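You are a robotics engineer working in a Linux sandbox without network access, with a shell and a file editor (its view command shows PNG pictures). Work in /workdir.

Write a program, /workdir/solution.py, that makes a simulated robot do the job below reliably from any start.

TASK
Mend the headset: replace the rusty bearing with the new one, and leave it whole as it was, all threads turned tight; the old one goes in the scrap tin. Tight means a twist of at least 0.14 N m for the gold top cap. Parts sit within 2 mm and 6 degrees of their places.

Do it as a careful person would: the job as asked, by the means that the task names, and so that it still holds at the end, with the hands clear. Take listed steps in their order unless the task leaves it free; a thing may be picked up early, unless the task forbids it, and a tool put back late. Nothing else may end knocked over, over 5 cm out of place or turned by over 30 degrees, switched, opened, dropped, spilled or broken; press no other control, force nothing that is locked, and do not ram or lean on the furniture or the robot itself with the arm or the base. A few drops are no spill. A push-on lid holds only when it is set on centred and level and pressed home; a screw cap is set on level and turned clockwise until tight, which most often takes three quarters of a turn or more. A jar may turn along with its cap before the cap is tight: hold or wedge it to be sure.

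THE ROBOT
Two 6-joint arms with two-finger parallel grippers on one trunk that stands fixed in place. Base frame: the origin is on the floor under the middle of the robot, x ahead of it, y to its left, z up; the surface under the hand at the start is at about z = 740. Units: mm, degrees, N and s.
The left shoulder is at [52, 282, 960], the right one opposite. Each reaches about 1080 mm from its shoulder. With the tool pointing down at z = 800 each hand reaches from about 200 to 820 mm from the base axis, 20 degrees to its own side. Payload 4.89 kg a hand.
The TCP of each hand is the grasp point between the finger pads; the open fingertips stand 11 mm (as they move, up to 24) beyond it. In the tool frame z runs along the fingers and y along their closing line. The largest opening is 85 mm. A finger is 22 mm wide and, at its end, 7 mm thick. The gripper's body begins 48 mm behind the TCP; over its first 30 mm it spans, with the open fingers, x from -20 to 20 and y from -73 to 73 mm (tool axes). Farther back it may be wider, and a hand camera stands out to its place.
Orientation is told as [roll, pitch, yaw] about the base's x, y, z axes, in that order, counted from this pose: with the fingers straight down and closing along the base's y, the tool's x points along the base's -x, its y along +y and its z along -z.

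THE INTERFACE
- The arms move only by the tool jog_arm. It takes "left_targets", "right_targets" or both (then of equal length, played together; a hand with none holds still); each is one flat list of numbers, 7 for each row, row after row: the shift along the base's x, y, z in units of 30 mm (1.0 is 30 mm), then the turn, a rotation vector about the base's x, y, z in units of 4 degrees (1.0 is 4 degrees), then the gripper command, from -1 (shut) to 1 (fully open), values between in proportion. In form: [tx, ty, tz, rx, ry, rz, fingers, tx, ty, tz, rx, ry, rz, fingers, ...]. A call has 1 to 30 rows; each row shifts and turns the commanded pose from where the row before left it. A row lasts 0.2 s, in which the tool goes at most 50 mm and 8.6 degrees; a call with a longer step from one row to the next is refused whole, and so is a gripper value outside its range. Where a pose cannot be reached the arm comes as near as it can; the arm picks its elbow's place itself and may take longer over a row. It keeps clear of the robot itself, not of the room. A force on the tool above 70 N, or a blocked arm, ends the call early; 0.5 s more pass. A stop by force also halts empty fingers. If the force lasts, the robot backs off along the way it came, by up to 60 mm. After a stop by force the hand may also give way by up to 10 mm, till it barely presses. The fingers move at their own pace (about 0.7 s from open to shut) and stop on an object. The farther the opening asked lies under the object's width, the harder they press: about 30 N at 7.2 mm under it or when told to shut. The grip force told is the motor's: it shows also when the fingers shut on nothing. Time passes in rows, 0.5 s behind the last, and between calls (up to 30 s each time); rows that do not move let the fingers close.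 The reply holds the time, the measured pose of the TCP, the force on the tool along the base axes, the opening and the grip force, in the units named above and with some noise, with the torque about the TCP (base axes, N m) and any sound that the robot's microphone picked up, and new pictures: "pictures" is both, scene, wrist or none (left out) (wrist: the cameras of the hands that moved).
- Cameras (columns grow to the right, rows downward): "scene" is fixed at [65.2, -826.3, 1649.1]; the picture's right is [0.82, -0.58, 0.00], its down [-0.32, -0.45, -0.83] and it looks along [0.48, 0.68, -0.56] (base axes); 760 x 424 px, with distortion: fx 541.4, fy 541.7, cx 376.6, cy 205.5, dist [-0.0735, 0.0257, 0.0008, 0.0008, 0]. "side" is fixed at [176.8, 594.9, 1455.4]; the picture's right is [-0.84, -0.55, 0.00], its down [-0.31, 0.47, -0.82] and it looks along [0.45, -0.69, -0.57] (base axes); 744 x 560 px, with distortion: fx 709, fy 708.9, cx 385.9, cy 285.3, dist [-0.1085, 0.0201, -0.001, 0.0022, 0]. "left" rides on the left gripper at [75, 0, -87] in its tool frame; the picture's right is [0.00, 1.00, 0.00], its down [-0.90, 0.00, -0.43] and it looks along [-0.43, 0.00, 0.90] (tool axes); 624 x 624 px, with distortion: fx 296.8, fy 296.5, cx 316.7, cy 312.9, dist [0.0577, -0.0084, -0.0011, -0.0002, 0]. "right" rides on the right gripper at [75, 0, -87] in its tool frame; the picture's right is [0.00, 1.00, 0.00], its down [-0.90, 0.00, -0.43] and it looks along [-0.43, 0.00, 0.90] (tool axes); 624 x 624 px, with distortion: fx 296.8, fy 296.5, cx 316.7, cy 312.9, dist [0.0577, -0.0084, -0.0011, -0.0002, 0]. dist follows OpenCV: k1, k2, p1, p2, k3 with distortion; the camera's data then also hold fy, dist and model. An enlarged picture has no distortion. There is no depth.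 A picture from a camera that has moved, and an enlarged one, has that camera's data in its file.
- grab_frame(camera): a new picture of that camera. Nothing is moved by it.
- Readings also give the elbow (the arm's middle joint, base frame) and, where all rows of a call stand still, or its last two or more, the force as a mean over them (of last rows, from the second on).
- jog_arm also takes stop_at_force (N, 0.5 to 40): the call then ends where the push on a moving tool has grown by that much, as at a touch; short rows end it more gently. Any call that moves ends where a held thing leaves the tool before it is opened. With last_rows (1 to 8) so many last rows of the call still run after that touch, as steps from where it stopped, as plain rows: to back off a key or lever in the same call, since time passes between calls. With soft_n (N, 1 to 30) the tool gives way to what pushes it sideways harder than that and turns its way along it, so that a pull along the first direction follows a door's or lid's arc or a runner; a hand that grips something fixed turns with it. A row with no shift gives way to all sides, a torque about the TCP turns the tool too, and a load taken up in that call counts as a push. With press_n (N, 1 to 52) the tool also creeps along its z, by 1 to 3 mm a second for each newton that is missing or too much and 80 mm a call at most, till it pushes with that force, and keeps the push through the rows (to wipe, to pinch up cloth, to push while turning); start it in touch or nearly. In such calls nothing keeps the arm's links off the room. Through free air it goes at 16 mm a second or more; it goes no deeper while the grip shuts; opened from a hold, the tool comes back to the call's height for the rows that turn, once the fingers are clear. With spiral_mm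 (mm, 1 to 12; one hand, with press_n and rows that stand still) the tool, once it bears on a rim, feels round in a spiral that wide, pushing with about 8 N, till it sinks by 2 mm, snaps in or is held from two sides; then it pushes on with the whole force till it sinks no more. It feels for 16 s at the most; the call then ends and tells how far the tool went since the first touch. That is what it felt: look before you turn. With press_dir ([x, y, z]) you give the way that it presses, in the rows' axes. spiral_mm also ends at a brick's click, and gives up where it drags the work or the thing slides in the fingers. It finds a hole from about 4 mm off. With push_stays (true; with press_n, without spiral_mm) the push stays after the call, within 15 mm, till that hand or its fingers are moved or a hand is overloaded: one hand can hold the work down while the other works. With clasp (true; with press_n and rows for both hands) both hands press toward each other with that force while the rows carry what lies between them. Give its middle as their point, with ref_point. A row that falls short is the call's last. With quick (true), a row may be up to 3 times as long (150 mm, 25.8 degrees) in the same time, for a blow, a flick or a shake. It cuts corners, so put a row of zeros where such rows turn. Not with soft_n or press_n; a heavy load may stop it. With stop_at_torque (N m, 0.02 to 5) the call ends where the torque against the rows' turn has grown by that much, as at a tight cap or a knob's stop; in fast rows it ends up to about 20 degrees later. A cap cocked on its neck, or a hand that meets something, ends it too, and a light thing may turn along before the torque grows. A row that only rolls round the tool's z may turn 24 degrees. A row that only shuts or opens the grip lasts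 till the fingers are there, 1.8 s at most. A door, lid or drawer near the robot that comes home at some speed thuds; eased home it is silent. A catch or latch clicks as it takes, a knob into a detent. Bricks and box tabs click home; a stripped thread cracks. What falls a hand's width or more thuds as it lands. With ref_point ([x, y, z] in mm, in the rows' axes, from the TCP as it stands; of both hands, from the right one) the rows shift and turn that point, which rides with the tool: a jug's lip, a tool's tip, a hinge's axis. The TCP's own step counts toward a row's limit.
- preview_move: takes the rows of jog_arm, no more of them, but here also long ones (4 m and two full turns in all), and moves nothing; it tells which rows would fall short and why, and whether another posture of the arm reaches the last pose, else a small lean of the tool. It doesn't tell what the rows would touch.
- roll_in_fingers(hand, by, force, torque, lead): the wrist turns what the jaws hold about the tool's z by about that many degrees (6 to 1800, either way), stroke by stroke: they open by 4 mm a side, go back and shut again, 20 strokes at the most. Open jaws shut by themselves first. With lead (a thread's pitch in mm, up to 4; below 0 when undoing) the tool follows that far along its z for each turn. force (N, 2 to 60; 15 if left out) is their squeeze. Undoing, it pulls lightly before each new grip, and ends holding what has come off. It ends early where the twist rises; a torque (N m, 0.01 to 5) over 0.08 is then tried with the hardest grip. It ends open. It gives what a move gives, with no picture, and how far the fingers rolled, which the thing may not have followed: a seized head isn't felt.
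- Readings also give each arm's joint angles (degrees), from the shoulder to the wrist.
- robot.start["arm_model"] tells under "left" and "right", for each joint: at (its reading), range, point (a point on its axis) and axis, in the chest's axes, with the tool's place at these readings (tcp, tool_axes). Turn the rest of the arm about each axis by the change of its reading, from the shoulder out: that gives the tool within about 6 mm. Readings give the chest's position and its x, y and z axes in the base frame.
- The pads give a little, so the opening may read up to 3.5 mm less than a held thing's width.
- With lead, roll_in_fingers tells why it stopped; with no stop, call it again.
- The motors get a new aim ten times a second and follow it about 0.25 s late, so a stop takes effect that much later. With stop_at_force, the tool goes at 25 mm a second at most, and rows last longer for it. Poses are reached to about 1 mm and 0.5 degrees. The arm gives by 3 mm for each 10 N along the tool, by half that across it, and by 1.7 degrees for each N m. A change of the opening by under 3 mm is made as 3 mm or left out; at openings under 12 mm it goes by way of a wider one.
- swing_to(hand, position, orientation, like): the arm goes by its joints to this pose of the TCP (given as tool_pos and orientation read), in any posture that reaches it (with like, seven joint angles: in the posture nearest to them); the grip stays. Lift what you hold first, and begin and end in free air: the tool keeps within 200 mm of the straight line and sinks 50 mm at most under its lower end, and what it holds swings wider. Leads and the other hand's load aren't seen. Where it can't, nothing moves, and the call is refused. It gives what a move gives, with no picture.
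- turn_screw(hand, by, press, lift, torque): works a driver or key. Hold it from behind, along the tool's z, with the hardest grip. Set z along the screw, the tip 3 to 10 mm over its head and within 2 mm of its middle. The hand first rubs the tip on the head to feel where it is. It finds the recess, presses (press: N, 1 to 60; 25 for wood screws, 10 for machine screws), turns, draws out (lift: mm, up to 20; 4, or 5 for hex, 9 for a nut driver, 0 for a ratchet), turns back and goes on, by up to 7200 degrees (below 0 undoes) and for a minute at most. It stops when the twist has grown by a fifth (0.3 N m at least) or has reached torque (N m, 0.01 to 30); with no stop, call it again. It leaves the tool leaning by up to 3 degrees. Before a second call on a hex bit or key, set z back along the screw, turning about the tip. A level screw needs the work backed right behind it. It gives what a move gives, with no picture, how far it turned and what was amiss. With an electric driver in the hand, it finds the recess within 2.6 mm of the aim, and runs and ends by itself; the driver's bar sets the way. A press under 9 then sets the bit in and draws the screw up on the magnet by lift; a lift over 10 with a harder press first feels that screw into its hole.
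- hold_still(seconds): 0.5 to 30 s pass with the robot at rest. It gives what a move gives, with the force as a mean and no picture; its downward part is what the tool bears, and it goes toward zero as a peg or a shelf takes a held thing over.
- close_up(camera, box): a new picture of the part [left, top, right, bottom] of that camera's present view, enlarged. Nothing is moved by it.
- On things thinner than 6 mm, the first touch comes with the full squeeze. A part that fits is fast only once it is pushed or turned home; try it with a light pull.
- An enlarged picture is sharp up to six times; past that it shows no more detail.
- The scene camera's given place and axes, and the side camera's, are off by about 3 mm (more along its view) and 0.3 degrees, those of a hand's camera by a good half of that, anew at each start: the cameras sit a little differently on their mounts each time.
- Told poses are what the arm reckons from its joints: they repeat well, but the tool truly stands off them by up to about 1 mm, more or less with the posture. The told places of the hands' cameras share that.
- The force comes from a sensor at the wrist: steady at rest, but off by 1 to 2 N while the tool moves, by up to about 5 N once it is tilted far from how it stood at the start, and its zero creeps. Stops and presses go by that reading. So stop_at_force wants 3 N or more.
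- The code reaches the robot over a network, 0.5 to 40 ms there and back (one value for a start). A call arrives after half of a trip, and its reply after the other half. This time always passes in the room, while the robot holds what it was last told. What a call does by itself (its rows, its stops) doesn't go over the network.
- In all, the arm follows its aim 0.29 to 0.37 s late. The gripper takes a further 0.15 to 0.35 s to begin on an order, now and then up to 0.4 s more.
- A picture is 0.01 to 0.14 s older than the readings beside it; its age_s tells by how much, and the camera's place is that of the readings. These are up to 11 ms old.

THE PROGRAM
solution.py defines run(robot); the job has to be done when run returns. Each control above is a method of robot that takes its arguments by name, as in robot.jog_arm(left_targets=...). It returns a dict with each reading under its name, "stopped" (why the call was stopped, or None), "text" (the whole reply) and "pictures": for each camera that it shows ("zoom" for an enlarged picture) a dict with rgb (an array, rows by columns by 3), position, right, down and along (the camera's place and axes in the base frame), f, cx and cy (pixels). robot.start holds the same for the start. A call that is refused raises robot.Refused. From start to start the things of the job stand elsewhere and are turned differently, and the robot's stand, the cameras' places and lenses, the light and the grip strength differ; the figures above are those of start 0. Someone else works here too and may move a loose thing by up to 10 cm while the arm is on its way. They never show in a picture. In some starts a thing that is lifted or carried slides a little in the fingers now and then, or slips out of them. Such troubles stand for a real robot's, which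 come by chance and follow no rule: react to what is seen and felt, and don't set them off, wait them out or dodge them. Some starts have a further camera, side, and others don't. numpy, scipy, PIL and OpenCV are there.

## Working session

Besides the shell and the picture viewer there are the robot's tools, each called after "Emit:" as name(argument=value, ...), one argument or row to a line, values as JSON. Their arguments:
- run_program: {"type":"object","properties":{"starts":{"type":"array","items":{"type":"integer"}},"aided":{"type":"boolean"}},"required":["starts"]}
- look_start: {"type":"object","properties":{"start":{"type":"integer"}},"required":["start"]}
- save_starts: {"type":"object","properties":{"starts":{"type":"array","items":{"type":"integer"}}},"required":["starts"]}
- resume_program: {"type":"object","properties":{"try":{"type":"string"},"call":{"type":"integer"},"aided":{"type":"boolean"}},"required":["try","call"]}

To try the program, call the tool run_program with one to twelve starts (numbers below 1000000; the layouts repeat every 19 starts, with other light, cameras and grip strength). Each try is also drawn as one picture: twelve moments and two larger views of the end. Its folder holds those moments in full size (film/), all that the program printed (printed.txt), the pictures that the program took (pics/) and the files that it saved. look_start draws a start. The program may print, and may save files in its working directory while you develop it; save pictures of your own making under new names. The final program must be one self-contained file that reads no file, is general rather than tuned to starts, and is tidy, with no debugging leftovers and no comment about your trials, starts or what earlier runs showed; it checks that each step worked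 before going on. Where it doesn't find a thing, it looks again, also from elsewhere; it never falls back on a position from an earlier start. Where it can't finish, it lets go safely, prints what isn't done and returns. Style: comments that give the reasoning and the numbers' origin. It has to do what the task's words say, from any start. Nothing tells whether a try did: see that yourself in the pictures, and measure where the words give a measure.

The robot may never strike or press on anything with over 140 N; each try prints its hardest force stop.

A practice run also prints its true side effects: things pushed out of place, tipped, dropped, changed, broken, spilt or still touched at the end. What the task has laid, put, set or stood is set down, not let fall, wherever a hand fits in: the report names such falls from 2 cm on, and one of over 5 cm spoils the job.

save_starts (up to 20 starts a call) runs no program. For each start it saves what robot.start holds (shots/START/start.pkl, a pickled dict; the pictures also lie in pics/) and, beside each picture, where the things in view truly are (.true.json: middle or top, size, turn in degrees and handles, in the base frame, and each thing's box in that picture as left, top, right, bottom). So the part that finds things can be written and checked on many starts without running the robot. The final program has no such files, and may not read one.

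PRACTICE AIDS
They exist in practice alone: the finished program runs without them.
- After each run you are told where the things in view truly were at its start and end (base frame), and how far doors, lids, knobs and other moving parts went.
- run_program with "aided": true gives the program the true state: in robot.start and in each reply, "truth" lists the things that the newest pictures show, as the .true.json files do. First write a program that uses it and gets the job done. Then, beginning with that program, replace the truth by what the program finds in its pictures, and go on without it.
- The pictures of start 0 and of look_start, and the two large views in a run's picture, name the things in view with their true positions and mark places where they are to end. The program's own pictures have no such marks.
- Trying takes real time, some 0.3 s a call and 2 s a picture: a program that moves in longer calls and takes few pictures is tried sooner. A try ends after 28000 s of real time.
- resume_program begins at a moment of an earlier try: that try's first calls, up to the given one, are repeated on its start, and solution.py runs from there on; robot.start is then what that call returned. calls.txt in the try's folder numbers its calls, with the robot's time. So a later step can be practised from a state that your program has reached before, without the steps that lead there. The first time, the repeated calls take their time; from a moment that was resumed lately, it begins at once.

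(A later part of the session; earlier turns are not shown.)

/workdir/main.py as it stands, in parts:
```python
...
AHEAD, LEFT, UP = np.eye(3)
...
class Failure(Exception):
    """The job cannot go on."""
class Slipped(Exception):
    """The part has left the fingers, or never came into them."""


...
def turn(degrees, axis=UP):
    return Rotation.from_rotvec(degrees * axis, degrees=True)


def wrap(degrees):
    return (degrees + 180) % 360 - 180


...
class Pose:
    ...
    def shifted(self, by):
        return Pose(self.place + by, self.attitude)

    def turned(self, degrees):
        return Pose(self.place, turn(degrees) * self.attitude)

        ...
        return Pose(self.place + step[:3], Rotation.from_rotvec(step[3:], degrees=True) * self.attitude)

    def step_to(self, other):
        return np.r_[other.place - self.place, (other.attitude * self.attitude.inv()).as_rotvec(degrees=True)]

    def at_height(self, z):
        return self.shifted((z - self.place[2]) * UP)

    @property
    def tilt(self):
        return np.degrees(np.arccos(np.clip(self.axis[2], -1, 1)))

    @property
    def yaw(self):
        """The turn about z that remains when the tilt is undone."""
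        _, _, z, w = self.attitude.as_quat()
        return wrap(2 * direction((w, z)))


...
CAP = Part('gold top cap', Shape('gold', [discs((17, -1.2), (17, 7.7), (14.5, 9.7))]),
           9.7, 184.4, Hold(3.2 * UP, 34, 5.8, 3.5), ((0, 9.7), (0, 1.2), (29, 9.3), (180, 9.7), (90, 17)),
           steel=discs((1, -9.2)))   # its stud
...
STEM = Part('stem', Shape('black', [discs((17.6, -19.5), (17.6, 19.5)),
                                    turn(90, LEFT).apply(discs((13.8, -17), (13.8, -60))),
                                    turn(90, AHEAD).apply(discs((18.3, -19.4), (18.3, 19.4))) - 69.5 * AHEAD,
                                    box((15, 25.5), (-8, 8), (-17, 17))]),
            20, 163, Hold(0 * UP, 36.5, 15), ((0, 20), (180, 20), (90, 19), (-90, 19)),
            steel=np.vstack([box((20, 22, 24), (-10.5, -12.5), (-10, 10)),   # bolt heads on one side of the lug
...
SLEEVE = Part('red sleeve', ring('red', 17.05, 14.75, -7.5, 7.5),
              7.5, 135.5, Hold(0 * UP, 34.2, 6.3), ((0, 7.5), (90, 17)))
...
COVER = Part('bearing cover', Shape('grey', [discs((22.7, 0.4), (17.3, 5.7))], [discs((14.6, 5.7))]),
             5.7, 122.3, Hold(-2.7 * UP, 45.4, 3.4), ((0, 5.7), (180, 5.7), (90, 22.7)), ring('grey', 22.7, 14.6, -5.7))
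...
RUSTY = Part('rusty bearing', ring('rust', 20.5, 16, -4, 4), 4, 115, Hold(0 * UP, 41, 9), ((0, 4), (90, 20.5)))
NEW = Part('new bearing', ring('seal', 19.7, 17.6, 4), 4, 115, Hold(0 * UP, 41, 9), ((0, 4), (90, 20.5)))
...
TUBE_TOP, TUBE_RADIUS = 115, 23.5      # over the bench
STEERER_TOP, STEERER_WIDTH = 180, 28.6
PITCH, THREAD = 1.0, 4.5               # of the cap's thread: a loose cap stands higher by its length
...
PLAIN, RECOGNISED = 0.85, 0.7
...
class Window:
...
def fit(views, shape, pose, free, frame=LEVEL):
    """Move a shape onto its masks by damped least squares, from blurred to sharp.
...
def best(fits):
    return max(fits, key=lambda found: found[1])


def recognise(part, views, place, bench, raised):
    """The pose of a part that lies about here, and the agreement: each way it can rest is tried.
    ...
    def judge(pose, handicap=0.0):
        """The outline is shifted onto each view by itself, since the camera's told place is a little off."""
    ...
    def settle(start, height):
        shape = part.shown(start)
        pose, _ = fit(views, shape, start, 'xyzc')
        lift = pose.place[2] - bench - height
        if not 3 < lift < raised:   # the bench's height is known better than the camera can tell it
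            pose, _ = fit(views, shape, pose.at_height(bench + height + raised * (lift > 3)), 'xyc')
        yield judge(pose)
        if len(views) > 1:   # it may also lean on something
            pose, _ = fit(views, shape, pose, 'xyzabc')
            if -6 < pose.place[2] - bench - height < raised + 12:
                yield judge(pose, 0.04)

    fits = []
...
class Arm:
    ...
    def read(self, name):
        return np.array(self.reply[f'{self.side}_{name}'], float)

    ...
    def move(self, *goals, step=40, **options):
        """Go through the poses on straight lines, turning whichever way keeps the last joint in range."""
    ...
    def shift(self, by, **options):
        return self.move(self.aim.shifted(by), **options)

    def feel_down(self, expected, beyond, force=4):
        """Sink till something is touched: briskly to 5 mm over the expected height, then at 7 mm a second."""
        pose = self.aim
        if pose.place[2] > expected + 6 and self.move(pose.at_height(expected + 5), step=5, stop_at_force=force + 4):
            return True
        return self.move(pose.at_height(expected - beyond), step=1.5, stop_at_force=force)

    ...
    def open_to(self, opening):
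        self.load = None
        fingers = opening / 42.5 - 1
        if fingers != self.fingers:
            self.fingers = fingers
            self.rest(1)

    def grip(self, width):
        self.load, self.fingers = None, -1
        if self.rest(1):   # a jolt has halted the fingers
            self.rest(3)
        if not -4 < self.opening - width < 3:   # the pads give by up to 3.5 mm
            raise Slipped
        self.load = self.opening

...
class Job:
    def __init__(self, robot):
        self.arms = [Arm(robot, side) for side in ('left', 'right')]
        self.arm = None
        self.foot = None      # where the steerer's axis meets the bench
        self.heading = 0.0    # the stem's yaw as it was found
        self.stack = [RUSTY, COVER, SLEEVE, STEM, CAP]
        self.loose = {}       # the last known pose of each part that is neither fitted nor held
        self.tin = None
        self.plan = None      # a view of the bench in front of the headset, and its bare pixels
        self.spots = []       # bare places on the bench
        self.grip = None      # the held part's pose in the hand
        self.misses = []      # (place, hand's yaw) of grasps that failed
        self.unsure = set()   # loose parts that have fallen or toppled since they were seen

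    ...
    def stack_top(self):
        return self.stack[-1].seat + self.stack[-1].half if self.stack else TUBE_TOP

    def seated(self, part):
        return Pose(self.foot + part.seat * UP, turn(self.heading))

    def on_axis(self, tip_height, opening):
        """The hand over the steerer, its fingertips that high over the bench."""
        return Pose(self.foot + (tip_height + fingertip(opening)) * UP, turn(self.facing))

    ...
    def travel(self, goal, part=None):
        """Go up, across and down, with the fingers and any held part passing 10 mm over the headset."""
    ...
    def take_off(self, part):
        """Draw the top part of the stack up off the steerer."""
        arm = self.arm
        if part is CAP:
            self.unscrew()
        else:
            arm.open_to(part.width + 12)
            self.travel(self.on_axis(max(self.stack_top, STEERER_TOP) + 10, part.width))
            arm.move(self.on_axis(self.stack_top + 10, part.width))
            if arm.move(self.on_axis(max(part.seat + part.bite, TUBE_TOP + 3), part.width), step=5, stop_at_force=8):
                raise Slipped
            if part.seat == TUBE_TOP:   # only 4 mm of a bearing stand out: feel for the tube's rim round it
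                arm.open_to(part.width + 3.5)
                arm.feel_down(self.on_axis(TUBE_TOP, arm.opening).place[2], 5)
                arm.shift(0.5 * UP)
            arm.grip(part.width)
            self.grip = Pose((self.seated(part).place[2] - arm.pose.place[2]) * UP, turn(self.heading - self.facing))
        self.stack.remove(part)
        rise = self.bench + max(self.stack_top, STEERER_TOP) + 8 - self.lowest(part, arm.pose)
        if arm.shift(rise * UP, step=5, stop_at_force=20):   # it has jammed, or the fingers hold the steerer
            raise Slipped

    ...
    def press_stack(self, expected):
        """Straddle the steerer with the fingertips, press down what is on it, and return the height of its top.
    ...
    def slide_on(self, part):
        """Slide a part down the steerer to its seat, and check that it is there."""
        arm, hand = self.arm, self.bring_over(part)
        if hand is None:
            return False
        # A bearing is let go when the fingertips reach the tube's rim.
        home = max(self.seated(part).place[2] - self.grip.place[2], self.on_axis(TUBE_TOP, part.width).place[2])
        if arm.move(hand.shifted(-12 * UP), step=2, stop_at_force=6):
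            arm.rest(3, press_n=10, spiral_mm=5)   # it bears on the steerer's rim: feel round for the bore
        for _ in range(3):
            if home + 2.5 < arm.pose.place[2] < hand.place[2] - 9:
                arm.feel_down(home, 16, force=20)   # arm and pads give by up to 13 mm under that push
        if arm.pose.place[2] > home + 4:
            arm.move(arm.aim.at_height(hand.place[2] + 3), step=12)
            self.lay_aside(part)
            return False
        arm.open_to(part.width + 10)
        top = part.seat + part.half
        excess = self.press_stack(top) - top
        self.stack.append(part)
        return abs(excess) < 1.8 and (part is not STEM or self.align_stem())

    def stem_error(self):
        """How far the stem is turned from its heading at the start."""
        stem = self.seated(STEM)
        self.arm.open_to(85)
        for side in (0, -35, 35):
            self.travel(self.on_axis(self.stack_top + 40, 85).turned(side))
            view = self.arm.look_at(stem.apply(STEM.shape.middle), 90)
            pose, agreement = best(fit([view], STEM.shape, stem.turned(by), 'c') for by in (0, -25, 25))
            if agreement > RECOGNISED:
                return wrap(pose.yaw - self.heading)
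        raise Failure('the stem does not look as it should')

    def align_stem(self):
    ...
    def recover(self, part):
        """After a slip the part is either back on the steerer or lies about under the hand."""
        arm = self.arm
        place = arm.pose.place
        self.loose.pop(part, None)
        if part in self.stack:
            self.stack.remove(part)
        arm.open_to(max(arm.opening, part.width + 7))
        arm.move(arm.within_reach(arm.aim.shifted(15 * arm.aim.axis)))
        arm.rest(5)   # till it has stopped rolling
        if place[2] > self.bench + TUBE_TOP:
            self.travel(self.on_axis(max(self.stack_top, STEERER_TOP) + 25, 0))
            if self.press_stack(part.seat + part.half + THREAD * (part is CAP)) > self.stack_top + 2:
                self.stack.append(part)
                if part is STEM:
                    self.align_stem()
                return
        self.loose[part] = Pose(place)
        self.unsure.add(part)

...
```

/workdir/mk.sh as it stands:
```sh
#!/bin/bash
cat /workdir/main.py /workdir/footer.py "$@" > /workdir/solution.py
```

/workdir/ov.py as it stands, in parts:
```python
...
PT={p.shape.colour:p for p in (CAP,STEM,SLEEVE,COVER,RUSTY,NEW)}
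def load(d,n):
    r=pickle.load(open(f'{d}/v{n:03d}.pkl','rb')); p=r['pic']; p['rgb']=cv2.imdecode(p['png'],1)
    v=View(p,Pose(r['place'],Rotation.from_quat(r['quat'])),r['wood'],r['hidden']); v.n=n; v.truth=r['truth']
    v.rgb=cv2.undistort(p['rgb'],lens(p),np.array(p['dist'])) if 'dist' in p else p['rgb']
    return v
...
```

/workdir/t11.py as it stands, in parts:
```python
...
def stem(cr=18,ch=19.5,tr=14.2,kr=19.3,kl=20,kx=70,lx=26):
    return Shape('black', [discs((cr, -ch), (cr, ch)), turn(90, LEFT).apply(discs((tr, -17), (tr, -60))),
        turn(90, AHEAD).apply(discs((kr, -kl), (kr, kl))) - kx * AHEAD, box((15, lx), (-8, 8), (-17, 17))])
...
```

View /workdir/v/b.png

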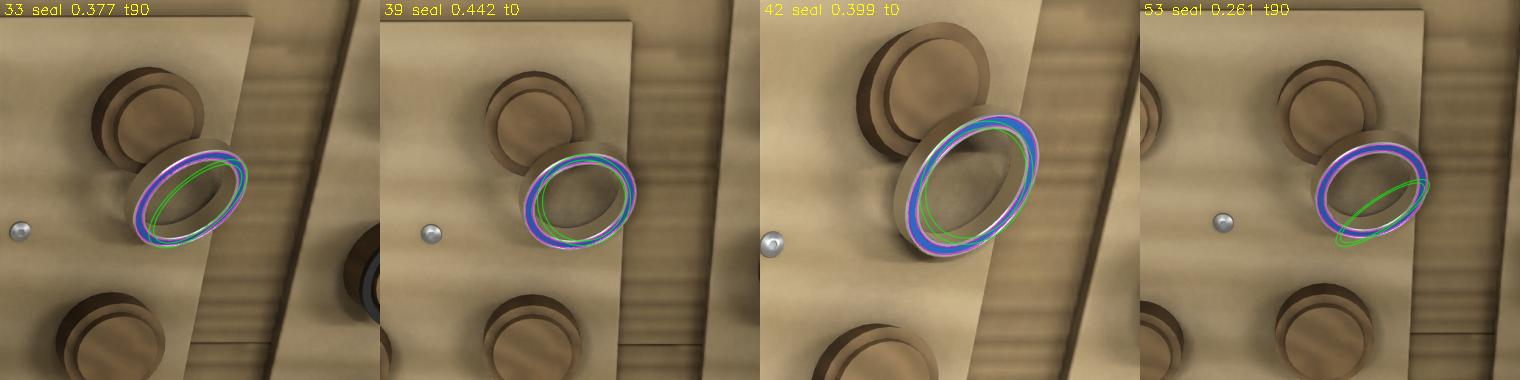

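```bash
cd /workdir && cat rr.py | head -50 && cat > ed9.py <<'EOF'
s = open('main.py').read()
def rep(a, b):
    global s
    assert s.count(a) == 1, (s.count(a), a)
    s = s.replace(a, b)
rep("""        if len(views) > 1:   # it may also lean on something
            pose, _ = fit(views, shape, pose, 'xyzabc')
            if -6 < pose.place[2] - bench - height < raised + 12:
                yield judge(pose, 0.04)
""", """        pose, _ = fit(views, shape, pose, 'xyzabc')   # it may also lean on something
        if -6 < pose.place[2] - bench - height < raised + 12:
            yield judge(pose, 0.04)
""")
rep("""        self.loose = {}       # the last known""", """        self.proud = 0.0      # how far the top one of them hangs over its seat, if it has jammed there
        self.loose = {}       # the last known""")
rep("""        self.stack = [RUSTY, COVER, SLEEVE, STEM, CAP]
""", """        self.stack = [RUSTY, COVER, SLEEVE, STEM, CAP]   # the parts on the steerer
""")
rep("""        return self.stack[-1].seat + self.stack[-1].half if self.stack else TUBE_TOP

    def seated(self, part):
        return Pose(self.foot + part.seat * UP, turn(self.heading))
""", """        return self.stack[-1].top + self.proud if self.stack else TUBE_TOP

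    def stack_up(self, part, top):
        \"\"\"Note a part on the steerer whose top was felt at that height; of a cocked one, up to 4 mm too high.\"\"\"
        self.stack.append(part)
        self.proud = max(0, top - 4 - part.top)

    def unstack(self, part):
        if part in self.stack:
            self.stack.remove(part)
        self.proud = 0.0

    def seated(self, part):
        return Pose(self.foot + part.seat * UP, turn(self.heading))
""")
rep("""    @property
    def bite(self):
""", """    @property
    def top(self):
        return self.seat + self.half

    @property
    def bite(self):
""")
rep("""            arm.open_to(part.width + 12)
            self.travel(self.on_axis(max(self.stack_top, STEERER_TOP) + 10, part.width))
            arm.move(self.on_axis(self.stack_top + 10, part.width))
            if arm.move(self.on_axis(max(part.seat + part.bite, TUBE_TOP + 3), part.width), step=5, stop_at_force=8):
                raise Slipped
            if part.seat == TUBE_TOP:   # only 4 mm of a bearing stand out: feel for the tube's rim round it
                arm.open_to(part.width + 3.5)
                arm.feel_down(self.on_axis(TUBE_TOP, arm.opening).place[2], 5)
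                arm.shift(0.5 * UP)
            arm.grip(part.width)
            self.grip = Pose((self.seated(part).place[2] - arm.pose.place[2]) * UP, turn(self.heading - self.facing))
        self.stack.remove(part)
""", """            askew = self.stem_error() if part is STEM else 0
            tips = part.seat + self.proud + part.bite
            arm.open_to(part.width + 12)
            self.travel(self.on_axis(max(self.stack_top, STEERER_TOP) + 10, part.width).turned(askew))
            arm.move(self.on_axis(self.stack_top + 10, part.width).turned(askew))
            if arm.move(self.on_axis(max(tips, TUBE_TOP + 3), part.width).turned(askew), step=5, stop_at_force=8):
                raise Slipped
            if tips < TUBE_TOP:   # only 4 mm of a bearing stand out: feel for the tube's rim round it
                arm.open_to(part.width + 3.5)
                arm.feel_down(self.on_axis(TUBE_TOP, arm.opening).place[2], 5)
                arm.shift(0.5 * UP)
            arm.grip(part.width)
            height = self.seated(part).place[2] + self.proud - arm.pose.place[2]
            self.grip = Pose(height * UP, turn(self.heading - self.facing))
        self.unstack(part)
""")
rep("""        top = part.seat + part.half
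        excess = self.press_stack(top) - top
        self.stack.append(part)
        return abs(excess) < 1.8 and (part is not STEM or self.align_stem())
""", """        top = self.press_stack(part.top)
        self.stack_up(part, top)
        return abs(top - part.top) < 1.8 and (part is not STEM or self.align_stem())
""")
rep("""        stem = self.seated(STEM)
        self.arm.open_to(85)
""", """        stem = self.seated(STEM).shifted(self.proud * UP)
        self.arm.open_to(85)
""")
rep("""            pose, agreement = best(fit([view], STEM.shape, stem.turned(by), 'c') for by in (0, -25, 25))
            if agreement > RECOGNISED:
                return wrap(pose.yaw - self.heading)
        raise Failure('the stem does not look as it should')
""", """            pose, agreement = best(fit([view], STEM.shape, stem.turned(by), 'c') for by in range(-90, 91, 30))
            if agreement > RECOGNISED:
                return wrap(pose.yaw - self.heading)
        raise Slipped
""")
rep("""        if part in self.stack:
            self.stack.remove(part)
        arm.open_to(max(arm.opening, part.width + 7))
""", """        self.unstack(part)
        arm.open_to(max(arm.opening, part.width + 7))
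""")
rep("""            self.travel(self.on_axis(max(self.stack_top, STEERER_TOP) + 25, 0))
            if self.press_stack(part.seat + part.half + THREAD * (part is CAP)) > self.stack_top + 2:
                self.stack.append(part)
                if part is STEM:
                    self.align_stem()
                return
""", """            # Begin high, since it may be perched on the steerer's top.
            self.travel(self.on_axis(max(self.stack_top, STEERER_TOP) + 2 * part.half + 15, 0))
            top = self.press_stack(part.top + THREAD * (part is CAP))
            if top > self.stack_top + 2:
                self.stack_up(part, top)
                return
""")
rep('''"""The part has left the fingers, or never came into them."""''', '''"""The part has left the fingers, or is not where they were to take it."""''')
open('main.py', 'w').write(s)
EOF
python3 ed9.py && python3 -c "import main"
```

```text
# offline replay of two-view recognitions
import sys,re,time
from ov import *
np.set_printoptions(suppress=True,precision=1,linewidth=200)
PN={p.name:p for p in PT.values()}
which=sys.argv[1].split(',')
for d in sys.argv[2:]:
    seen=set()
    for l in open(d+'/rec.txt'):
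        r=eval(l); name,ns,place,bench=r[:4]; raised=r[4] if len(r)==6 else 0; truth=r[-1]
        if len(ns)<2 or not any(w in name for w in which) or (truth,ns[0]>60) in seen: continue
        seen.add((truth,ns[0]>60)); t=time.time()
        po,a=recognise(PN[name],[load(d,n) for n in ns],np.array(place),bench,raised)
        m=po.apply(PN[name].shape.middle*(name=='stem'))
        print(d[-7:],ns,name[-6:],m,f'hd{direction(po.matrix[:,0]):.0f} t{po.tilt:.0f} y{po.matrix[2,1]:.0f} a{a:.2f}',truth[5:],f'{time.time()-t:.0f}s')
```

```bash
cd /workdir && cat > t13.py <<'EOF'
import sys,time
from ov import *
np.set_printoptions(suppress=True,precision=1,linewidth=200)
PN={p.name:p for p in PT.values()}
d=sys.argv[1]; a0,a1=int(sys.argv[2]),int(sys.argv[3])
for l in open(d+'/rec.txt'):
    name,ns,place,bench,raised,truth=eval(l)
    if not a0<=ns[0]<=a1: continue
    t=time.time(); po,a=recognise(PN[name],[load(d,n) for n in ns],np.array(place),bench,raised)
    print(ns,name[-8:],np.array(place),raised,po.place,f't{po.tilt:.0f} a{a:.2f}',truth[5:],f'{time.time()-t:.1f}s')
if len(sys.argv)>4:
    for pair in sys.argv[4:]:
        ns=list(map(int,pair.split(',')))
        po,a=recognise(NEW,[load(d,n) for n in ns],np.array([617,223,760.]),bench,35); print(ns,po.place,po.tilt,po.axis*10,a)
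EOF
python3 t13.py runs/027_start108 33 71 33,39 39,42 33,42
```

```text
[33]  bearing [615.8 230.4 748.1] 35 [617.7 223.2 762.9] t77 a0.91 [615. 221. 758.] yaw115.0 tilt156 1.3s
[34]  bearing [607.1 241.3 748.1] 35 [616.  245.7 760.6] t90 a0.08 [615. 221. 758.] yaw115.0 tilt156 1.4s
[36]  bearing [616.9 233.8 748.1] 35 [659.  347.3 744.1] t0 a0.00 [615. 221. 758.] yaw115.0 tilt156 1.1s
[37]  bearing [606.2 245.2 748.1] 35 [645.9 373.  744.1] t0 a0.00 [615. 221. 758.] yaw115.0 tilt156 1.2s
[39]  bearing [613.8 220.  748.1] 35 [617.1 222.6 761.3] t56 a0.88 [615. 221. 758.] yaw115.0 tilt156 1.2s
[42]  bearing [612.  226.  748.1] 35 [614.  216.9 766.3] t118 a0.90 [615. 221. 758.] yaw115.0 tilt156 1.1s
[44]  bearing [ 740.6 -356.4  748.1] 35 [ 735.8 -351.7  760.6] t90 a0.12 [615. 221. 758.] yaw115.0 tilt156 1.3s
[45]  bearing [614.5 230.3 748.1] 35 [618.4 223.3 763.5] t77 a0.91 [615. 221. 758.] yaw115.0 tilt156 1.4s
[46]  bearing [606.4 238.9 748.1] 35 [610.6 232.8 760.6] t90 a0.04 [615. 221. 758.] yaw115.0 tilt156 1.3s
[48]  bearing [616.7 234.2 748.1] 35 [659.2 348.1 744.1] t0 a0.00 [615. 221. 758.] yaw115.0 tilt156 0.9s
[49]  bearing [606.2 245.4 748.1] 35 [646.  372.8 744.1] t0 a0.00 [615. 221. 758.] yaw115.0 tilt156 0.9s
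[50]  bearing [ 731.5 -330.7  748.1] 35 [ 739.  -333.6  760.6] t90 a0.11 [615. 221. 758.] yaw115.0 tilt156 1.2s
[52]  bearing [615.4 221.3 748.1] 35 [613.4 220.7 760.8] t24 a0.89 [615. 221. 758.] yaw115.0 tilt156 0.9s
[53]  bearing [618.7 207.3 748.1] 35 [617.1 222.2 761.7] t56 a0.88 [615. 221. 758.] yaw115.0 tilt156 1.0s
[54]  bearing [611.4 237.8 748.1] 35 [632.8 251.9 760.6] t90 a0.02 [615. 221. 758.] yaw115.0 tilt156 0.9s
[57]  bearing [613.2 225.1 748.1] 35 [613.7 217.3 765.4] t118 a0.90 [615. 221. 758.] yaw115.0 tilt156 1.1s
[58]  bearing [ 791.4 -353.8  748.1] 35 [ 811.5 -409.4  760.6] t90 a-0.00 [615. 221. 758.] yaw115.0 tilt156 0.9s
[59]  bearing [ 721.9 -342.1  748.1] 35 [ 712.4 -316.3  795.6] t90 a0.42 [615. 221. 758.] yaw115.0 tilt156 1.1s
[61]  bearing [615.3 231.2 748.1] 35 [618.2 223.5 763.5] t77 a0.89 [615. 221. 758.] yaw115.0 tilt156 0.9s
[62]  bearing [607.2 240.7 748.1] 35 [607.5 218.5 760.6] t90 a0.10 [615. 221. 758.] yaw115.0 tilt156 0.9s
[64]  bearing [606.1 245.4 748.1] 35 [645.9 373.7 744.1] t0 a0.00 [615. 221. 758.] yaw115.0 tilt156 0.8s
[66]  bearing [615.2 221.3 748.1] 35 [611.4 220.1 766.2] t124 a0.86 [615. 221. 758.] yaw115.0 tilt156 0.9s
[67]  bearing [619.8 206.6 748.1] 35 [611.4 219.9 766.2] t124 a0.86 [615. 221. 758.] yaw115.0 tilt156 1.1s
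[68]  bearing [611.  237.  748.1] 35 [626.9 233.6 760.6] t90 a0.06 [615. 221. 758.] yaw115.0 tilt156 1.3s
[71]  bearing [612.1 225.6 748.1] 35 [613.8 217.1 766.1] t118 a0.90 [615. 221. 758.] yaw115.0 tilt156 1.3s
[33, 39] [614.3 221.  758.6] 23.524359717231203 [3.5 2.  9.2] 0.9024977650071433
[39, 42] [614.2 221.3 758.1] 23.2374427102684 [3.4 1.9 9.2] 0.9077129687541572
[33, 42] [614.4 220.5 759.8] 23.59548711088325 [3.5 2.  9.2] 0.9082335354320421
```

```bash
cd /workdir && ./mk.sh stress2.py
```

```text
(no output)
```

Emit:
run_program(
  starts=[108,110,111,112,113,114,115,116],
  aided=true,
)

```text
start 108: the program ran to its end; ended at 645 s after 397 calls; force stops 0; side effects: hs rusty was dropped, not set down; picture: runs/028_start108/film.png
truly, at the start (base frame, mm): green head tube middle [605.0, 25.0, 815.0], turned -90.0 degrees; new bearing middle [588.0, -87.0, 762.0], turned -90.0 degrees; black bearing cover middle [605.0, 25.0, 862.0], turned -90.0 degrees; red steerer sleeve middle [605.0, 25.0, 875.0], turned -90.0 degrees; short black stem middle [573.0, 25.0, 903.0], turned -90.0 degrees; gold top cap middle [605.0, 25.0, 924.0], turned -90.0 degrees; scrap tin top [679.0, -121.0, 744.0], turned -93.0 degrees; black cog spacer middle [575.0, 310.0, 761.0], turned -90.0 degrees; black cog spacer middle [645.0, 310.0, 761.0], turned -90.0 degrees; black cog spacer middle [575.0, 380.0, 761.0], turned -90.0 degrees; gold base shim middle [645.0, 380.0, 761.0], turned -90.0 degrees; black cog spacer middle [715.0, 310.0, 761.0], turned -90.0 degrees; scrap tin middle [679.0, -121.0, 754.0], turned -93.0 degrees; black cog spacer middle [575.0, 450.0, 761.0], turned -90.0 degrees
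truly, at the end (base frame, mm): green head tube middle [605.0, 25.0, 815.0], turned -90.0 degrees; new bearing middle [605.0, 25.0, 855.0], turned -90.0 degrees; black bearing cover middle [605.0, 25.0, 862.0], turned -90.0 degrees; red steerer sleeve middle [605.0, 25.0, 875.0], turned -90.0 degrees; short black stem middle [573.0, 26.0, 903.0], turned -91.0 degrees; gold top cap middle [605.0, 25.0, 924.0], turned -20.0 degrees; rusty bearing middle [679.0, -120.0, 748.0], turned -93.0 degrees; scrap tin top [680.0, -119.0, 744.0], turned -93.0 degrees; scrap tin middle [680.0, -119.0, 754.0], turned -93.0 degrees; black cog spacer middle [575.0, 310.0, 761.0], turned -90.0 degrees
The headset is mended and the rusty bearing is in the tin.
t 644.6 calls 397 views 58 cpu 26

start 110: the program ran to its end; ended at 762 s after 472 calls; force stops 0; side effects: none; picture: runs/028_start110/film.png
truly, at the start (base frame, mm): green head tube middle [555.0, -225.0, 815.0], turned -90.0 degrees; new bearing middle [538.0, -337.0, 762.0], turned -90.0 degrees; black bearing cover middle [555.0, -225.0, 862.0], turned -90.0 degrees; red steerer sleeve middle [555.0, -225.0, 875.0], turned -90.0 degrees; short black stem middle [523.0, -225.0, 903.0], turned -90.0 degrees; gold top cap middle [555.0, -225.0, 924.0], turned -90.0 degrees; scrap tin top [426.0, -217.0, 744.0], turned -129.0 degrees; red junior jersey middle [723.0, -600.0, 772.0], its own corners (two of the hem, then the upper outer ends) [[644.0, -605.0, 741.0], [716.0, -597.0, 741.0], [772.0, -699.0, 741.0], [669.0, -524.0, 741.0]], the middle of its top edge [807.0, -623.0, 745.0], 21% lying open
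truly, at the end (base frame, mm): green head tube middle [555.0, -225.0, 815.0], turned -90.0 degrees; new bearing middle [555.0, -225.0, 855.0], turned -90.0 degrees; black bearing cover middle [555.0, -225.0, 862.0], turned -92.0 degrees; red steerer sleeve middle [555.0, -225.0, 876.0], turned -22.0 degrees; short black stem middle [523.0, -224.0, 903.0], turned -91.0 degrees; gold top cap middle [555.0, -225.0, 924.0], turned 65.0 degrees; rusty bearing middle [427.0, -216.0, 748.0], turned -90.0 degrees; scrap tin top [426.0, -217.0, 744.0], turned -129.0 degrees; scrap tin middle [426.0, -217.0, 754.0], turned -129.0 degrees; black cog spacer middle [525.0, 60.0, 761.0], turned -90.0 degrees
The headset is mended and the rusty bearing is in the tin.
t 761.9 calls 472 views 71 cpu 51

start 111: the program ran to its end; ended at 795 s after 493 calls; force stops 0; side effects: none; picture: runs/028_start111/film.png
truly, at the start (base frame, mm): green head tube middle [805.0, 25.0, 815.0], turned -90.0 degrees; new bearing middle [788.0, -87.0, 762.0], turned -90.0 degrees; black bearing cover middle [805.0, 25.0, 862.0], turned -90.0 degrees; red steerer sleeve middle [805.0, 25.0, 875.0], turned -90.0 degrees; short black stem middle [773.0, 25.0, 903.0], turned -90.0 degrees; gold top cap middle [805.0, 25.0, 924.0], turned -90.0 degrees; rusty bearing middle [805.0, 25.0, 855.0], turned -90.0 degrees; scrap tin top [665.0, 13.0, 744.0], turned 120.0 degrees; black cog spacer middle [775.0, 310.0, 761.0], turned -90.0 degrees; black cog spacer middle [775.0, 380.0, 761.0], turned -90.0 degrees; black cog spacer middle [775.0, 450.0, 761.0], turned -90.0 degrees; black cog spacer middle [845.0, 310.0, 761.0], turned -90.0 degrees; gold base shim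 middle [845.0, 380.0, 761.0], turned -90.0 degrees; black cog spacer middle [845.0, 450.0, 761.0], turned -90.0 degrees; black cog spacer middle [915.0, 310.0, 761.0], turned -90.0 degrees; black cog spacer middle [915.0, 380.0, 761.0], turned -90.0 degrees
truly, at the end (base frame, mm): green head tube middle [805.0, 25.0, 815.0], turned -89.0 degrees; new bearing middle [805.0, 25.0, 855.0], turned -89.0 degrees; black bearing cover middle [805.0, 25.0, 862.0], turned -76.0 degrees; red steerer sleeve middle [805.0, 25.0, 875.0], turned -89.0 degrees; short black stem middle [773.0, 26.0, 903.0], turned -91.0 degrees; gold top cap middle [805.0, 25.0, 924.0], turned -20.0 degrees; rusty bearing middle [665.0, 13.0, 748.0], turned -90.0 degrees; scrap tin top [665.0, 13.0, 744.0], turned 120.0 degrees; scrap tin middle [665.0, 13.0, 754.0], turned 120.0 degrees; black cog spacer middle [775.0, 310.0, 761.0], turned -90.0 degrees
The headset is mended and the rusty bearing is in the tin.
t 794.9 calls 493 views 68 cpu 41

start 112: the program ran to its end; ended at 849 s after 487 calls; force stops 0; side effects: none; picture: runs/028_start112/film.png
truly, at the start (base frame, mm): green head tube middle [755.0, 375.0, 815.0], turned -90.0 degrees; new bearing middle [738.0, 263.0, 762.0], turned -90.0 degrees; black bearing cover middle [755.0, 375.0, 862.0], turned -90.0 degrees; red steerer sleeve middle [755.0, 375.0, 875.0], turned -90.0 degrees; short black stem middle [723.0, 375.0, 903.0], turned -90.0 degrees; gold top cap middle [755.0, 375.0, 924.0], turned -90.0 degrees; rusty bearing middle [755.0, 375.0, 855.0], turned -90.0 degrees; scrap tin top [820.0, 199.0, 744.0], turned -87.0 degrees
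truly, at the end (base frame, mm): green head tube middle [755.0, 375.0, 815.0], turned -90.0 degrees; new bearing middle [755.0, 375.0, 855.0], turned -90.0 degrees; black bearing cover middle [755.0, 375.0, 862.0], turned -90.0 degrees; red steerer sleeve middle [755.0, 375.0, 875.0], turned -90.0 degrees; short black stem middle [723.0, 375.0, 903.0], turned -90.0 degrees; gold top cap middle [755.0, 375.0, 924.0], turned 92.0 degrees; rusty bearing middle [820.0, 199.0, 748.0], turned -92.0 degrees; scrap tin top [820.0, 199.0, 744.0], turned -87.0 degrees; scrap tin middle [820.0, 199.0, 754.0], turned -87.0 degrees; black cog spacer middle [725.0, 660.0, 761.0], turned -90.0 degrees
The headset is mended and the rusty bearing is in the tin.
t 849.4 calls 487 views 89 cpu 109

start 113: the program ran to its end; ended at 729 s after 477 calls; force stops 0; side effects: none; picture: runs/028_start113/film.png
truly, at the start (base frame, mm): green head tube middle [555.0, 75.0, 815.0], turned -90.0 degrees; new bearing middle [538.0, -37.0, 762.0], turned -90.0 degrees; black bearing cover middle [555.0, 75.0, 862.0], turned -90.0 degrees; red steerer sleeve middle [555.0, 75.0, 875.0], turned -90.0 degrees; short black stem middle [523.0, 75.0, 903.0], turned -90.0 degrees; gold top cap middle [555.0, 75.0, 924.0], turned -90.0 degrees; scrap tin top [396.0, 20.0, 744.0], turned -78.0 degrees; scrap tin middle [396.0, 20.0, 754.0], turned -78.0 degrees
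truly, at the end (base frame, mm): green head tube middle [555.0, 75.0, 815.0], turned -90.0 degrees; new bearing middle [555.0, 75.0, 855.0], turned -90.0 degrees; black bearing cover middle [555.0, 75.0, 862.0], turned -60.0 degrees; red steerer sleeve middle [555.0, 75.0, 876.0], turned -88.0 degrees; short black stem middle [523.0, 75.0, 903.0], turned -91.0 degrees; gold top cap middle [555.0, 75.0, 924.0], turned 124.0 degrees; rusty bearing middle [395.0, 24.0, 748.0], turned -105.0 degrees; scrap tin top [396.0, 20.0, 744.0], turned -78.0 degrees; scrap tin middle [396.0, 20.0, 754.0], turned -78.0 degrees; black cog spacer middle [525.0, 360.0, 761.0], turned -90.0 degrees
The headset is mended and the rusty bearing is in the tin.
t 729.2 calls 477 views 73 cpu 43

start 114: the program ran to its end; ended at 804 s after 478 calls; force stops 0; side effects: none; picture: runs/028_start114/film.png
truly, at the start (base frame, mm): green head tube middle [605.0, 25.0, 815.0], turned -90.0 degrees; new bearing middle [588.0, -87.0, 762.0], turned -90.0 degrees; black bearing cover middle [605.0, 25.0, 862.0], turned -90.0 degrees; red steerer sleeve middle [605.0, 25.0, 875.0], turned -90.0 degrees; short black stem middle [573.0, 25.0, 903.0], turned -90.0 degrees; gold top cap middle [605.0, 25.0, 924.0], turned -90.0 degrees; scrap tin top [678.0, -127.0, 744.0], turned -80.0 degrees; black cog spacer middle [575.0, 310.0, 761.0], turned -90.0 degrees; black cog spacer middle [645.0, 310.0, 761.0], turned -90.0 degrees; black cog spacer middle [575.0, 380.0, 761.0], turned -90.0 degrees; black cog spacer middle [715.0, 310.0, 761.0], turned -90.0 degrees; gold base shim middle [645.0, 380.0, 761.0], turned -90.0 degrees; black cog spacer middle [715.0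, 380.0, 761.0], turned -90.0 degrees; black cog spacer middle [575.0, 450.0, 761.0], turned -90.0 degrees
truly, at the end (base frame, mm): green head tube middle [605.0, 25.0, 815.0], turned -90.0 degrees; new bearing middle [605.0, 25.0, 855.0], turned -90.0 degrees; black bearing cover middle [605.0, 25.0, 862.0], turned -90.0 degrees; red steerer sleeve middle [605.0, 25.0, 876.0], turned -90.0 degrees; short black stem middle [573.0, 26.0, 903.0], turned -92.0 degrees; gold top cap middle [605.0, 25.0, 924.0], turned 82.0 degrees; rusty bearing middle [678.0, -127.0, 748.0], turned -90.0 degrees; scrap tin top [678.0, -127.0, 744.0], turned -80.0 degrees; scrap tin middle [678.0, -127.0, 754.0], turned -80.0 degrees; black cog spacer middle [575.0, 310.0, 761.0], turned -90.0 degrees
The headset is mended and the rusty bearing is in the tin.
t 804.4 calls 478 views 78 cpu 95

start 115: the program ran to its end; ended at 819 s after 504 calls; force stops 0; side effects: none; picture: runs/028_start115/film.png
truly, at the start (base frame, mm): green head tube middle [905.0, -175.0, 815.0], turned -90.0 degrees; new bearing middle [888.0, -287.0, 762.0], turned -90.0 degrees; black bearing cover middle [905.0, -175.0, 862.0], turned -90.0 degrees; red steerer sleeve middle [905.0, -175.0, 875.0], turned -90.0 degrees; short black stem middle [873.0, -175.0, 903.0], turned -90.0 degrees; gold top cap middle [905.0, -175.0, 924.0], turned -90.0 degrees; scrap tin top [895.0, -381.0, 744.0], turned 19.0 degrees
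truly, at the end (base frame, mm): green head tube middle [905.0, -175.0, 815.0], turned -90.0 degrees; new bearing middle [905.0, -175.0, 855.0], turned -90.0 degrees; black bearing cover middle [905.0, -175.0, 862.0], turned -76.0 degrees; red steerer sleeve middle [905.0, -175.0, 875.0], turned -92.0 degrees; short black stem middle [873.0, -175.0, 903.0], turned -91.0 degrees; gold top cap middle [905.0, -175.0, 924.0], turned 91.0 degrees; rusty bearing middle [895.0, -381.0, 748.0], turned -119.0 degrees; scrap tin top [895.0, -381.0, 744.0], turned 19.0 degrees; scrap tin middle [895.0, -381.0, 754.0], turned 19.0 degrees; black cog spacer middle [875.0, 110.0, 761.0], turned -90.0 degrees
The headset is mended and the rusty bearing is in the tin.
t 818.9 calls 504 views 72 cpu 37

start 116: the program ran to its end; ended at 837 s after 524 calls; force stops 0; side effects: none; picture: runs/028_start116/film.png
truly, at the start (base frame, mm): green head tube middle [655.0, -25.0, 815.0], turned -90.0 degrees; new bearing middle [638.0, -137.0, 762.0], turned -90.0 degrees; black bearing cover middle [655.0, -25.0, 862.0], turned -90.0 degrees; red steerer sleeve middle [655.0, -25.0, 875.0], turned -90.0 degrees; short black stem middle [623.0, -25.0, 903.0], turned -90.0 degrees; gold top cap middle [655.0, -25.0, 924.0], turned -90.0 degrees; scrap tin top [728.0, -212.0, 744.0], turned -92.0 degrees; black cog spacer middle [625.0, 260.0, 761.0], turned -90.0 degrees; black cog spacer middle [625.0, 330.0, 761.0], turned -90.0 degrees; black cog spacer middle [695.0, 260.0, 761.0], turned -90.0 degrees; gold base shim middle [695.0, 330.0, 761.0], turned -90.0 degrees
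truly, at the end (base frame, mm): green head tube middle [655.0, -25.0, 815.0], turned -90.0 degrees; new bearing middle [655.0, -25.0, 855.0], turned -89.0 degrees; black bearing cover middle [655.0, -25.0, 862.0], turned -89.0 degrees; red steerer sleeve middle [655.0, -25.0, 876.0], turned -105.0 degrees; short black stem middle [623.0, -25.0, 903.0], turned -91.0 degrees; gold top cap middle [655.0, -25.0, 924.0], turned 54.0 degrees; rusty bearing middle [726.0, -209.0, 748.0], turned -90.0 degrees; scrap tin top [728.0, -212.0, 744.0], turned -92.0 degrees; scrap tin middle [728.0, -212.0, 754.0], turned -92.0 degrees; black cog spacer middle [625.0, 260.0, 761.0], turned -90.0 degrees
The headset is mended and the rusty bearing is in the tin.
t 837.5 calls 524 views 83 cpu 79
```

```bash
cd /workdir && awk '/> carry rusty/,/> carry new/' runs/028_start108/log.txt | grep -v -E 'plan_|^ *[0-9.]+ c[0-9]+ +> ' | awk '/see_tin/,0' | sed -E 's/ c[0-9]+ +/ /; s/Tz [-0-9.]+ //; s/j6 [-0-9.]+//' | cut -c1-170 | head -70
```

```text
 206.9 < see_tin True v18 a0.99 <[ 679.3 -120.6  740.4] yaw87.2 tilt0.0> [([679.0, -121.0, 744.0], -93.0), ([679.0, -121.0, 754.0], -93.0)]
 207.9 . l 1  [678.2, -120.6, 885.0] [-0.1, 0.2, -0.4] F [0.0, -0.3, -0.2] w 41.2  
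 209.2 . l 1  [678.2, -120.6, 885.0] [-0.1, 0.2, -0.4] F [0.1, 0.2, 0.3] w 50.4   heard: thud
 210.3 . l 2  [678.2, -120.6, 885.0] [-0.2, 0.2, -0.4] F [-0.1, 0.0, 0.2] w 50.4  
 211.8 . l 1  [678.2, -120.6, 885.0] [-0.2, 0.2, -0.4] F [0.3, 0.0, 0.3] w 0.0  
 211.8 !!!! DROPPED near [  73.3 -145.4  145.1]
 211.8 < set_down RAISED Slipped()
 211.8 < scrap RAISED Slipped()
 213.5 . l 1  [678.2, -120.6, 885.0] [-0.1, 0.2, -0.4] F [-0.1, -0.1, 0.1] w 48.0  
 214.4 . l 1  [678.8, -119.8, 900.2] [-0.2, 0.2, -0.4] F [-0.2, -0.4, -0.5] w 48.0  
 216.1 . l 5  [678.8, -119.7, 900.2] [-0.2, 0.2, -0.4] F [0.3, -0.2, -0.4] w 48.0  
 218.2 . l 7  [604.8, 25.0, 968.4] [-0.3, 0.1, -0.4] F [-0.1, -0.1, 0.2] w 48.0  
 219.1 . l 1  [605.0, 24.8, 970.4] [-0.2, 0.2, -0.4] F [-0.1, -0.5, -0.5] w 48.0  
 220.4 . l 1  [605.0, 24.8, 970.5] [-0.2, 0.2, -0.4] F [0.2, -0.1, -0.5] w 36.0  
 224.5 . l 17 {'stop_at_force': 12} [605.2, 24.5, 888.3] [-0.2, 0.2, -0.4] F [0.0, 0.3, 0.2] w 36.0  
 227.0 . l 9 {'stop_at_force': 8} [604.9, 24.8, 877.8] [-0.1, 0.1, -0.4] F [-0.6, 0.4, 6.6] w 36.4  
 227.9 . l 1  [605.0, 24.8, 880.6] [-0.1, 0.2, -0.4] F [0.3, -0.3, 0.1] w 36.0  
 227.9 < press_stack 115.15 
 227.9 < recover  
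 230.0 . l 7  [657.2, -120.7, 1050.0] [0.0, 0.2, -0.4] F [-0.6, -0.3, -0.2] w 36.0  
 230.0 = recognise rusty bearing (<[ 676.  -119.2  755.4] yaw14.4 tilt0.0> 0.94) v20 TRUE [ 678. -121.  748.] yaw-3.0 tilt0
 230.0 = recognise rusty bearing (<[ 676.1 -119.1  753.5] yaw7.6 tilt4.9> 0.92) v21 TRUE [ 678. -121.  748.] yaw-3.0 tilt0
 234.5 . l 1  [657.6, -120.4, 1049.9] [-0.2, 0.2, -0.4] F [-0.5, -0.3, -0.1] w 85.2  
 236.2 . l 5  [602.3, -170.8, 965.5] [0.2, -0.3, 35.3] F [0.3, 0.6, 0.2] w 85.2  
 238.2 . l 6  [660.6, -208.1, 965.7] [0.1, -0.3, 80.2] F [0.0, -0.1, -0.2] w 85.2  
 238.2 = recognise rusty bearing (<[ 677.5 -120.1  748.9] yaw14.3 tilt0.0> 0.91) v22 v23 TRUE [ 678. -121.  748.] yaw-3.0 tilt0
 238.2 < find <[ 677.5 -120.1  748.9] yaw14.3 tilt0.0> 
 238.2 < locate <[ 677.5 -120.1  748.9] yaw14.3 tilt0.0> v23 a0.84 TRUE [ 678. -121.  748.] yaw-3.0 tilt0
 242.2 . l 1  [660.5, -208.0, 965.4] [0.1, -0.4, 80.1] F [0.1, -0.1, 0.2] w 48.4  
 246.5 . l 18  [677.3, -120.9, 810.2] [0.2, -0.2, -30.0] F [0.1, 0.0, 0.0] w 48.4  
 247.8 . l 3 {'stop_at_force': 8} [678.1, -119.9, 795.5] [0.2, -0.2, -29.9] F [0.0, -0.3, 0.5] w 48.4  
 250.7 . l 11 {'stop_at_force': 5} [678.1, -119.8, 765.2] [0.2, -0.2, -30.0] F [0.3, 0.2, 0.6] w 48.4  
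 252.7 . l 1  [677.8, -120.4, 766.2] [0.1, -0.2, -30.0] F [0.2, -0.1, 2.6] w 42.0  
 254.2 . l 4  [677.8, -120.2, 810.0] [0.1, -0.2, -30.0] F [0.1, -0.1, -0.6] w 42.0  
 254.2 < pick_up  
 254.2 < check_grip True v24 a0.96 grip <[  0.5   0.  -18.3] yaw44.3 tilt2.5> abs <[ 678.3 -120.5  791.7] yaw14.3 tilt2.7> TRUE [ 678. -120.  792.] yaw-3.0 tilt0
 255.6 . l 3  [678.4, -120.5, 917.8] [0.1, -0.1, -30.0] F [0.2, 0.3, -0.6] w 42.0  
 255.6 < see_tin True v25 a0.98 <[ 680.3 -118.3  740.4] yaw86.7 tilt0.0> [([680.0, -119.0, 744.0], -93.0), ([680.0, -119.0, 754.0], -93.0)]
 257.1 . l 3  [679.3, -120.5, 813.1] [0.1, -0.2, -30.0] F [0.3, 0.3, 0.1] w 42.0  
 259.7 . l 9 {'stop_at_force': 8} [679.1, -120.3, 772.0] [0.1, -0.2, -30.0] F [-0.1, -0.1, -0.1] w 42.0  
 261.7 . l 27 {'stop_at_force': 4} [679.2, -120.4, 766.3] [0.1, -0.2, -30.0] F [0.3, -0.2, 0.8] w 42.0  STOP stopped in row 8 (left hand): the force on the tool changed b
 263.7 . l 1  [679.2, -120.4, 766.3] [0.1, -0.2, -30.0] F [0.1, -0.4, 0.1] w 46.0  
 265.2 . l 4  [679.3, -120.6, 811.0] [0.1, -0.2, -30.0] F [-0.2, 0.3, -0.1] w 46.0  
 265.2 < set_down True 
 266.5 . l 3  [678.9, -120.0, 917.6] [0.1, -0.2, -30.0] F [-0.3, 0.0, -0.5] w 46.0  
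 266.5 < see_tin True v26 a0.99 <[ 680.7 -118.2  740.4] yaw87.1 tilt0.0> [([680.0, -119.0, 744.0], -93.0), ([680.0, -119.0, 754.0], -93.0)]
 266.5 < scrap True 
 266.5 < carry  
```

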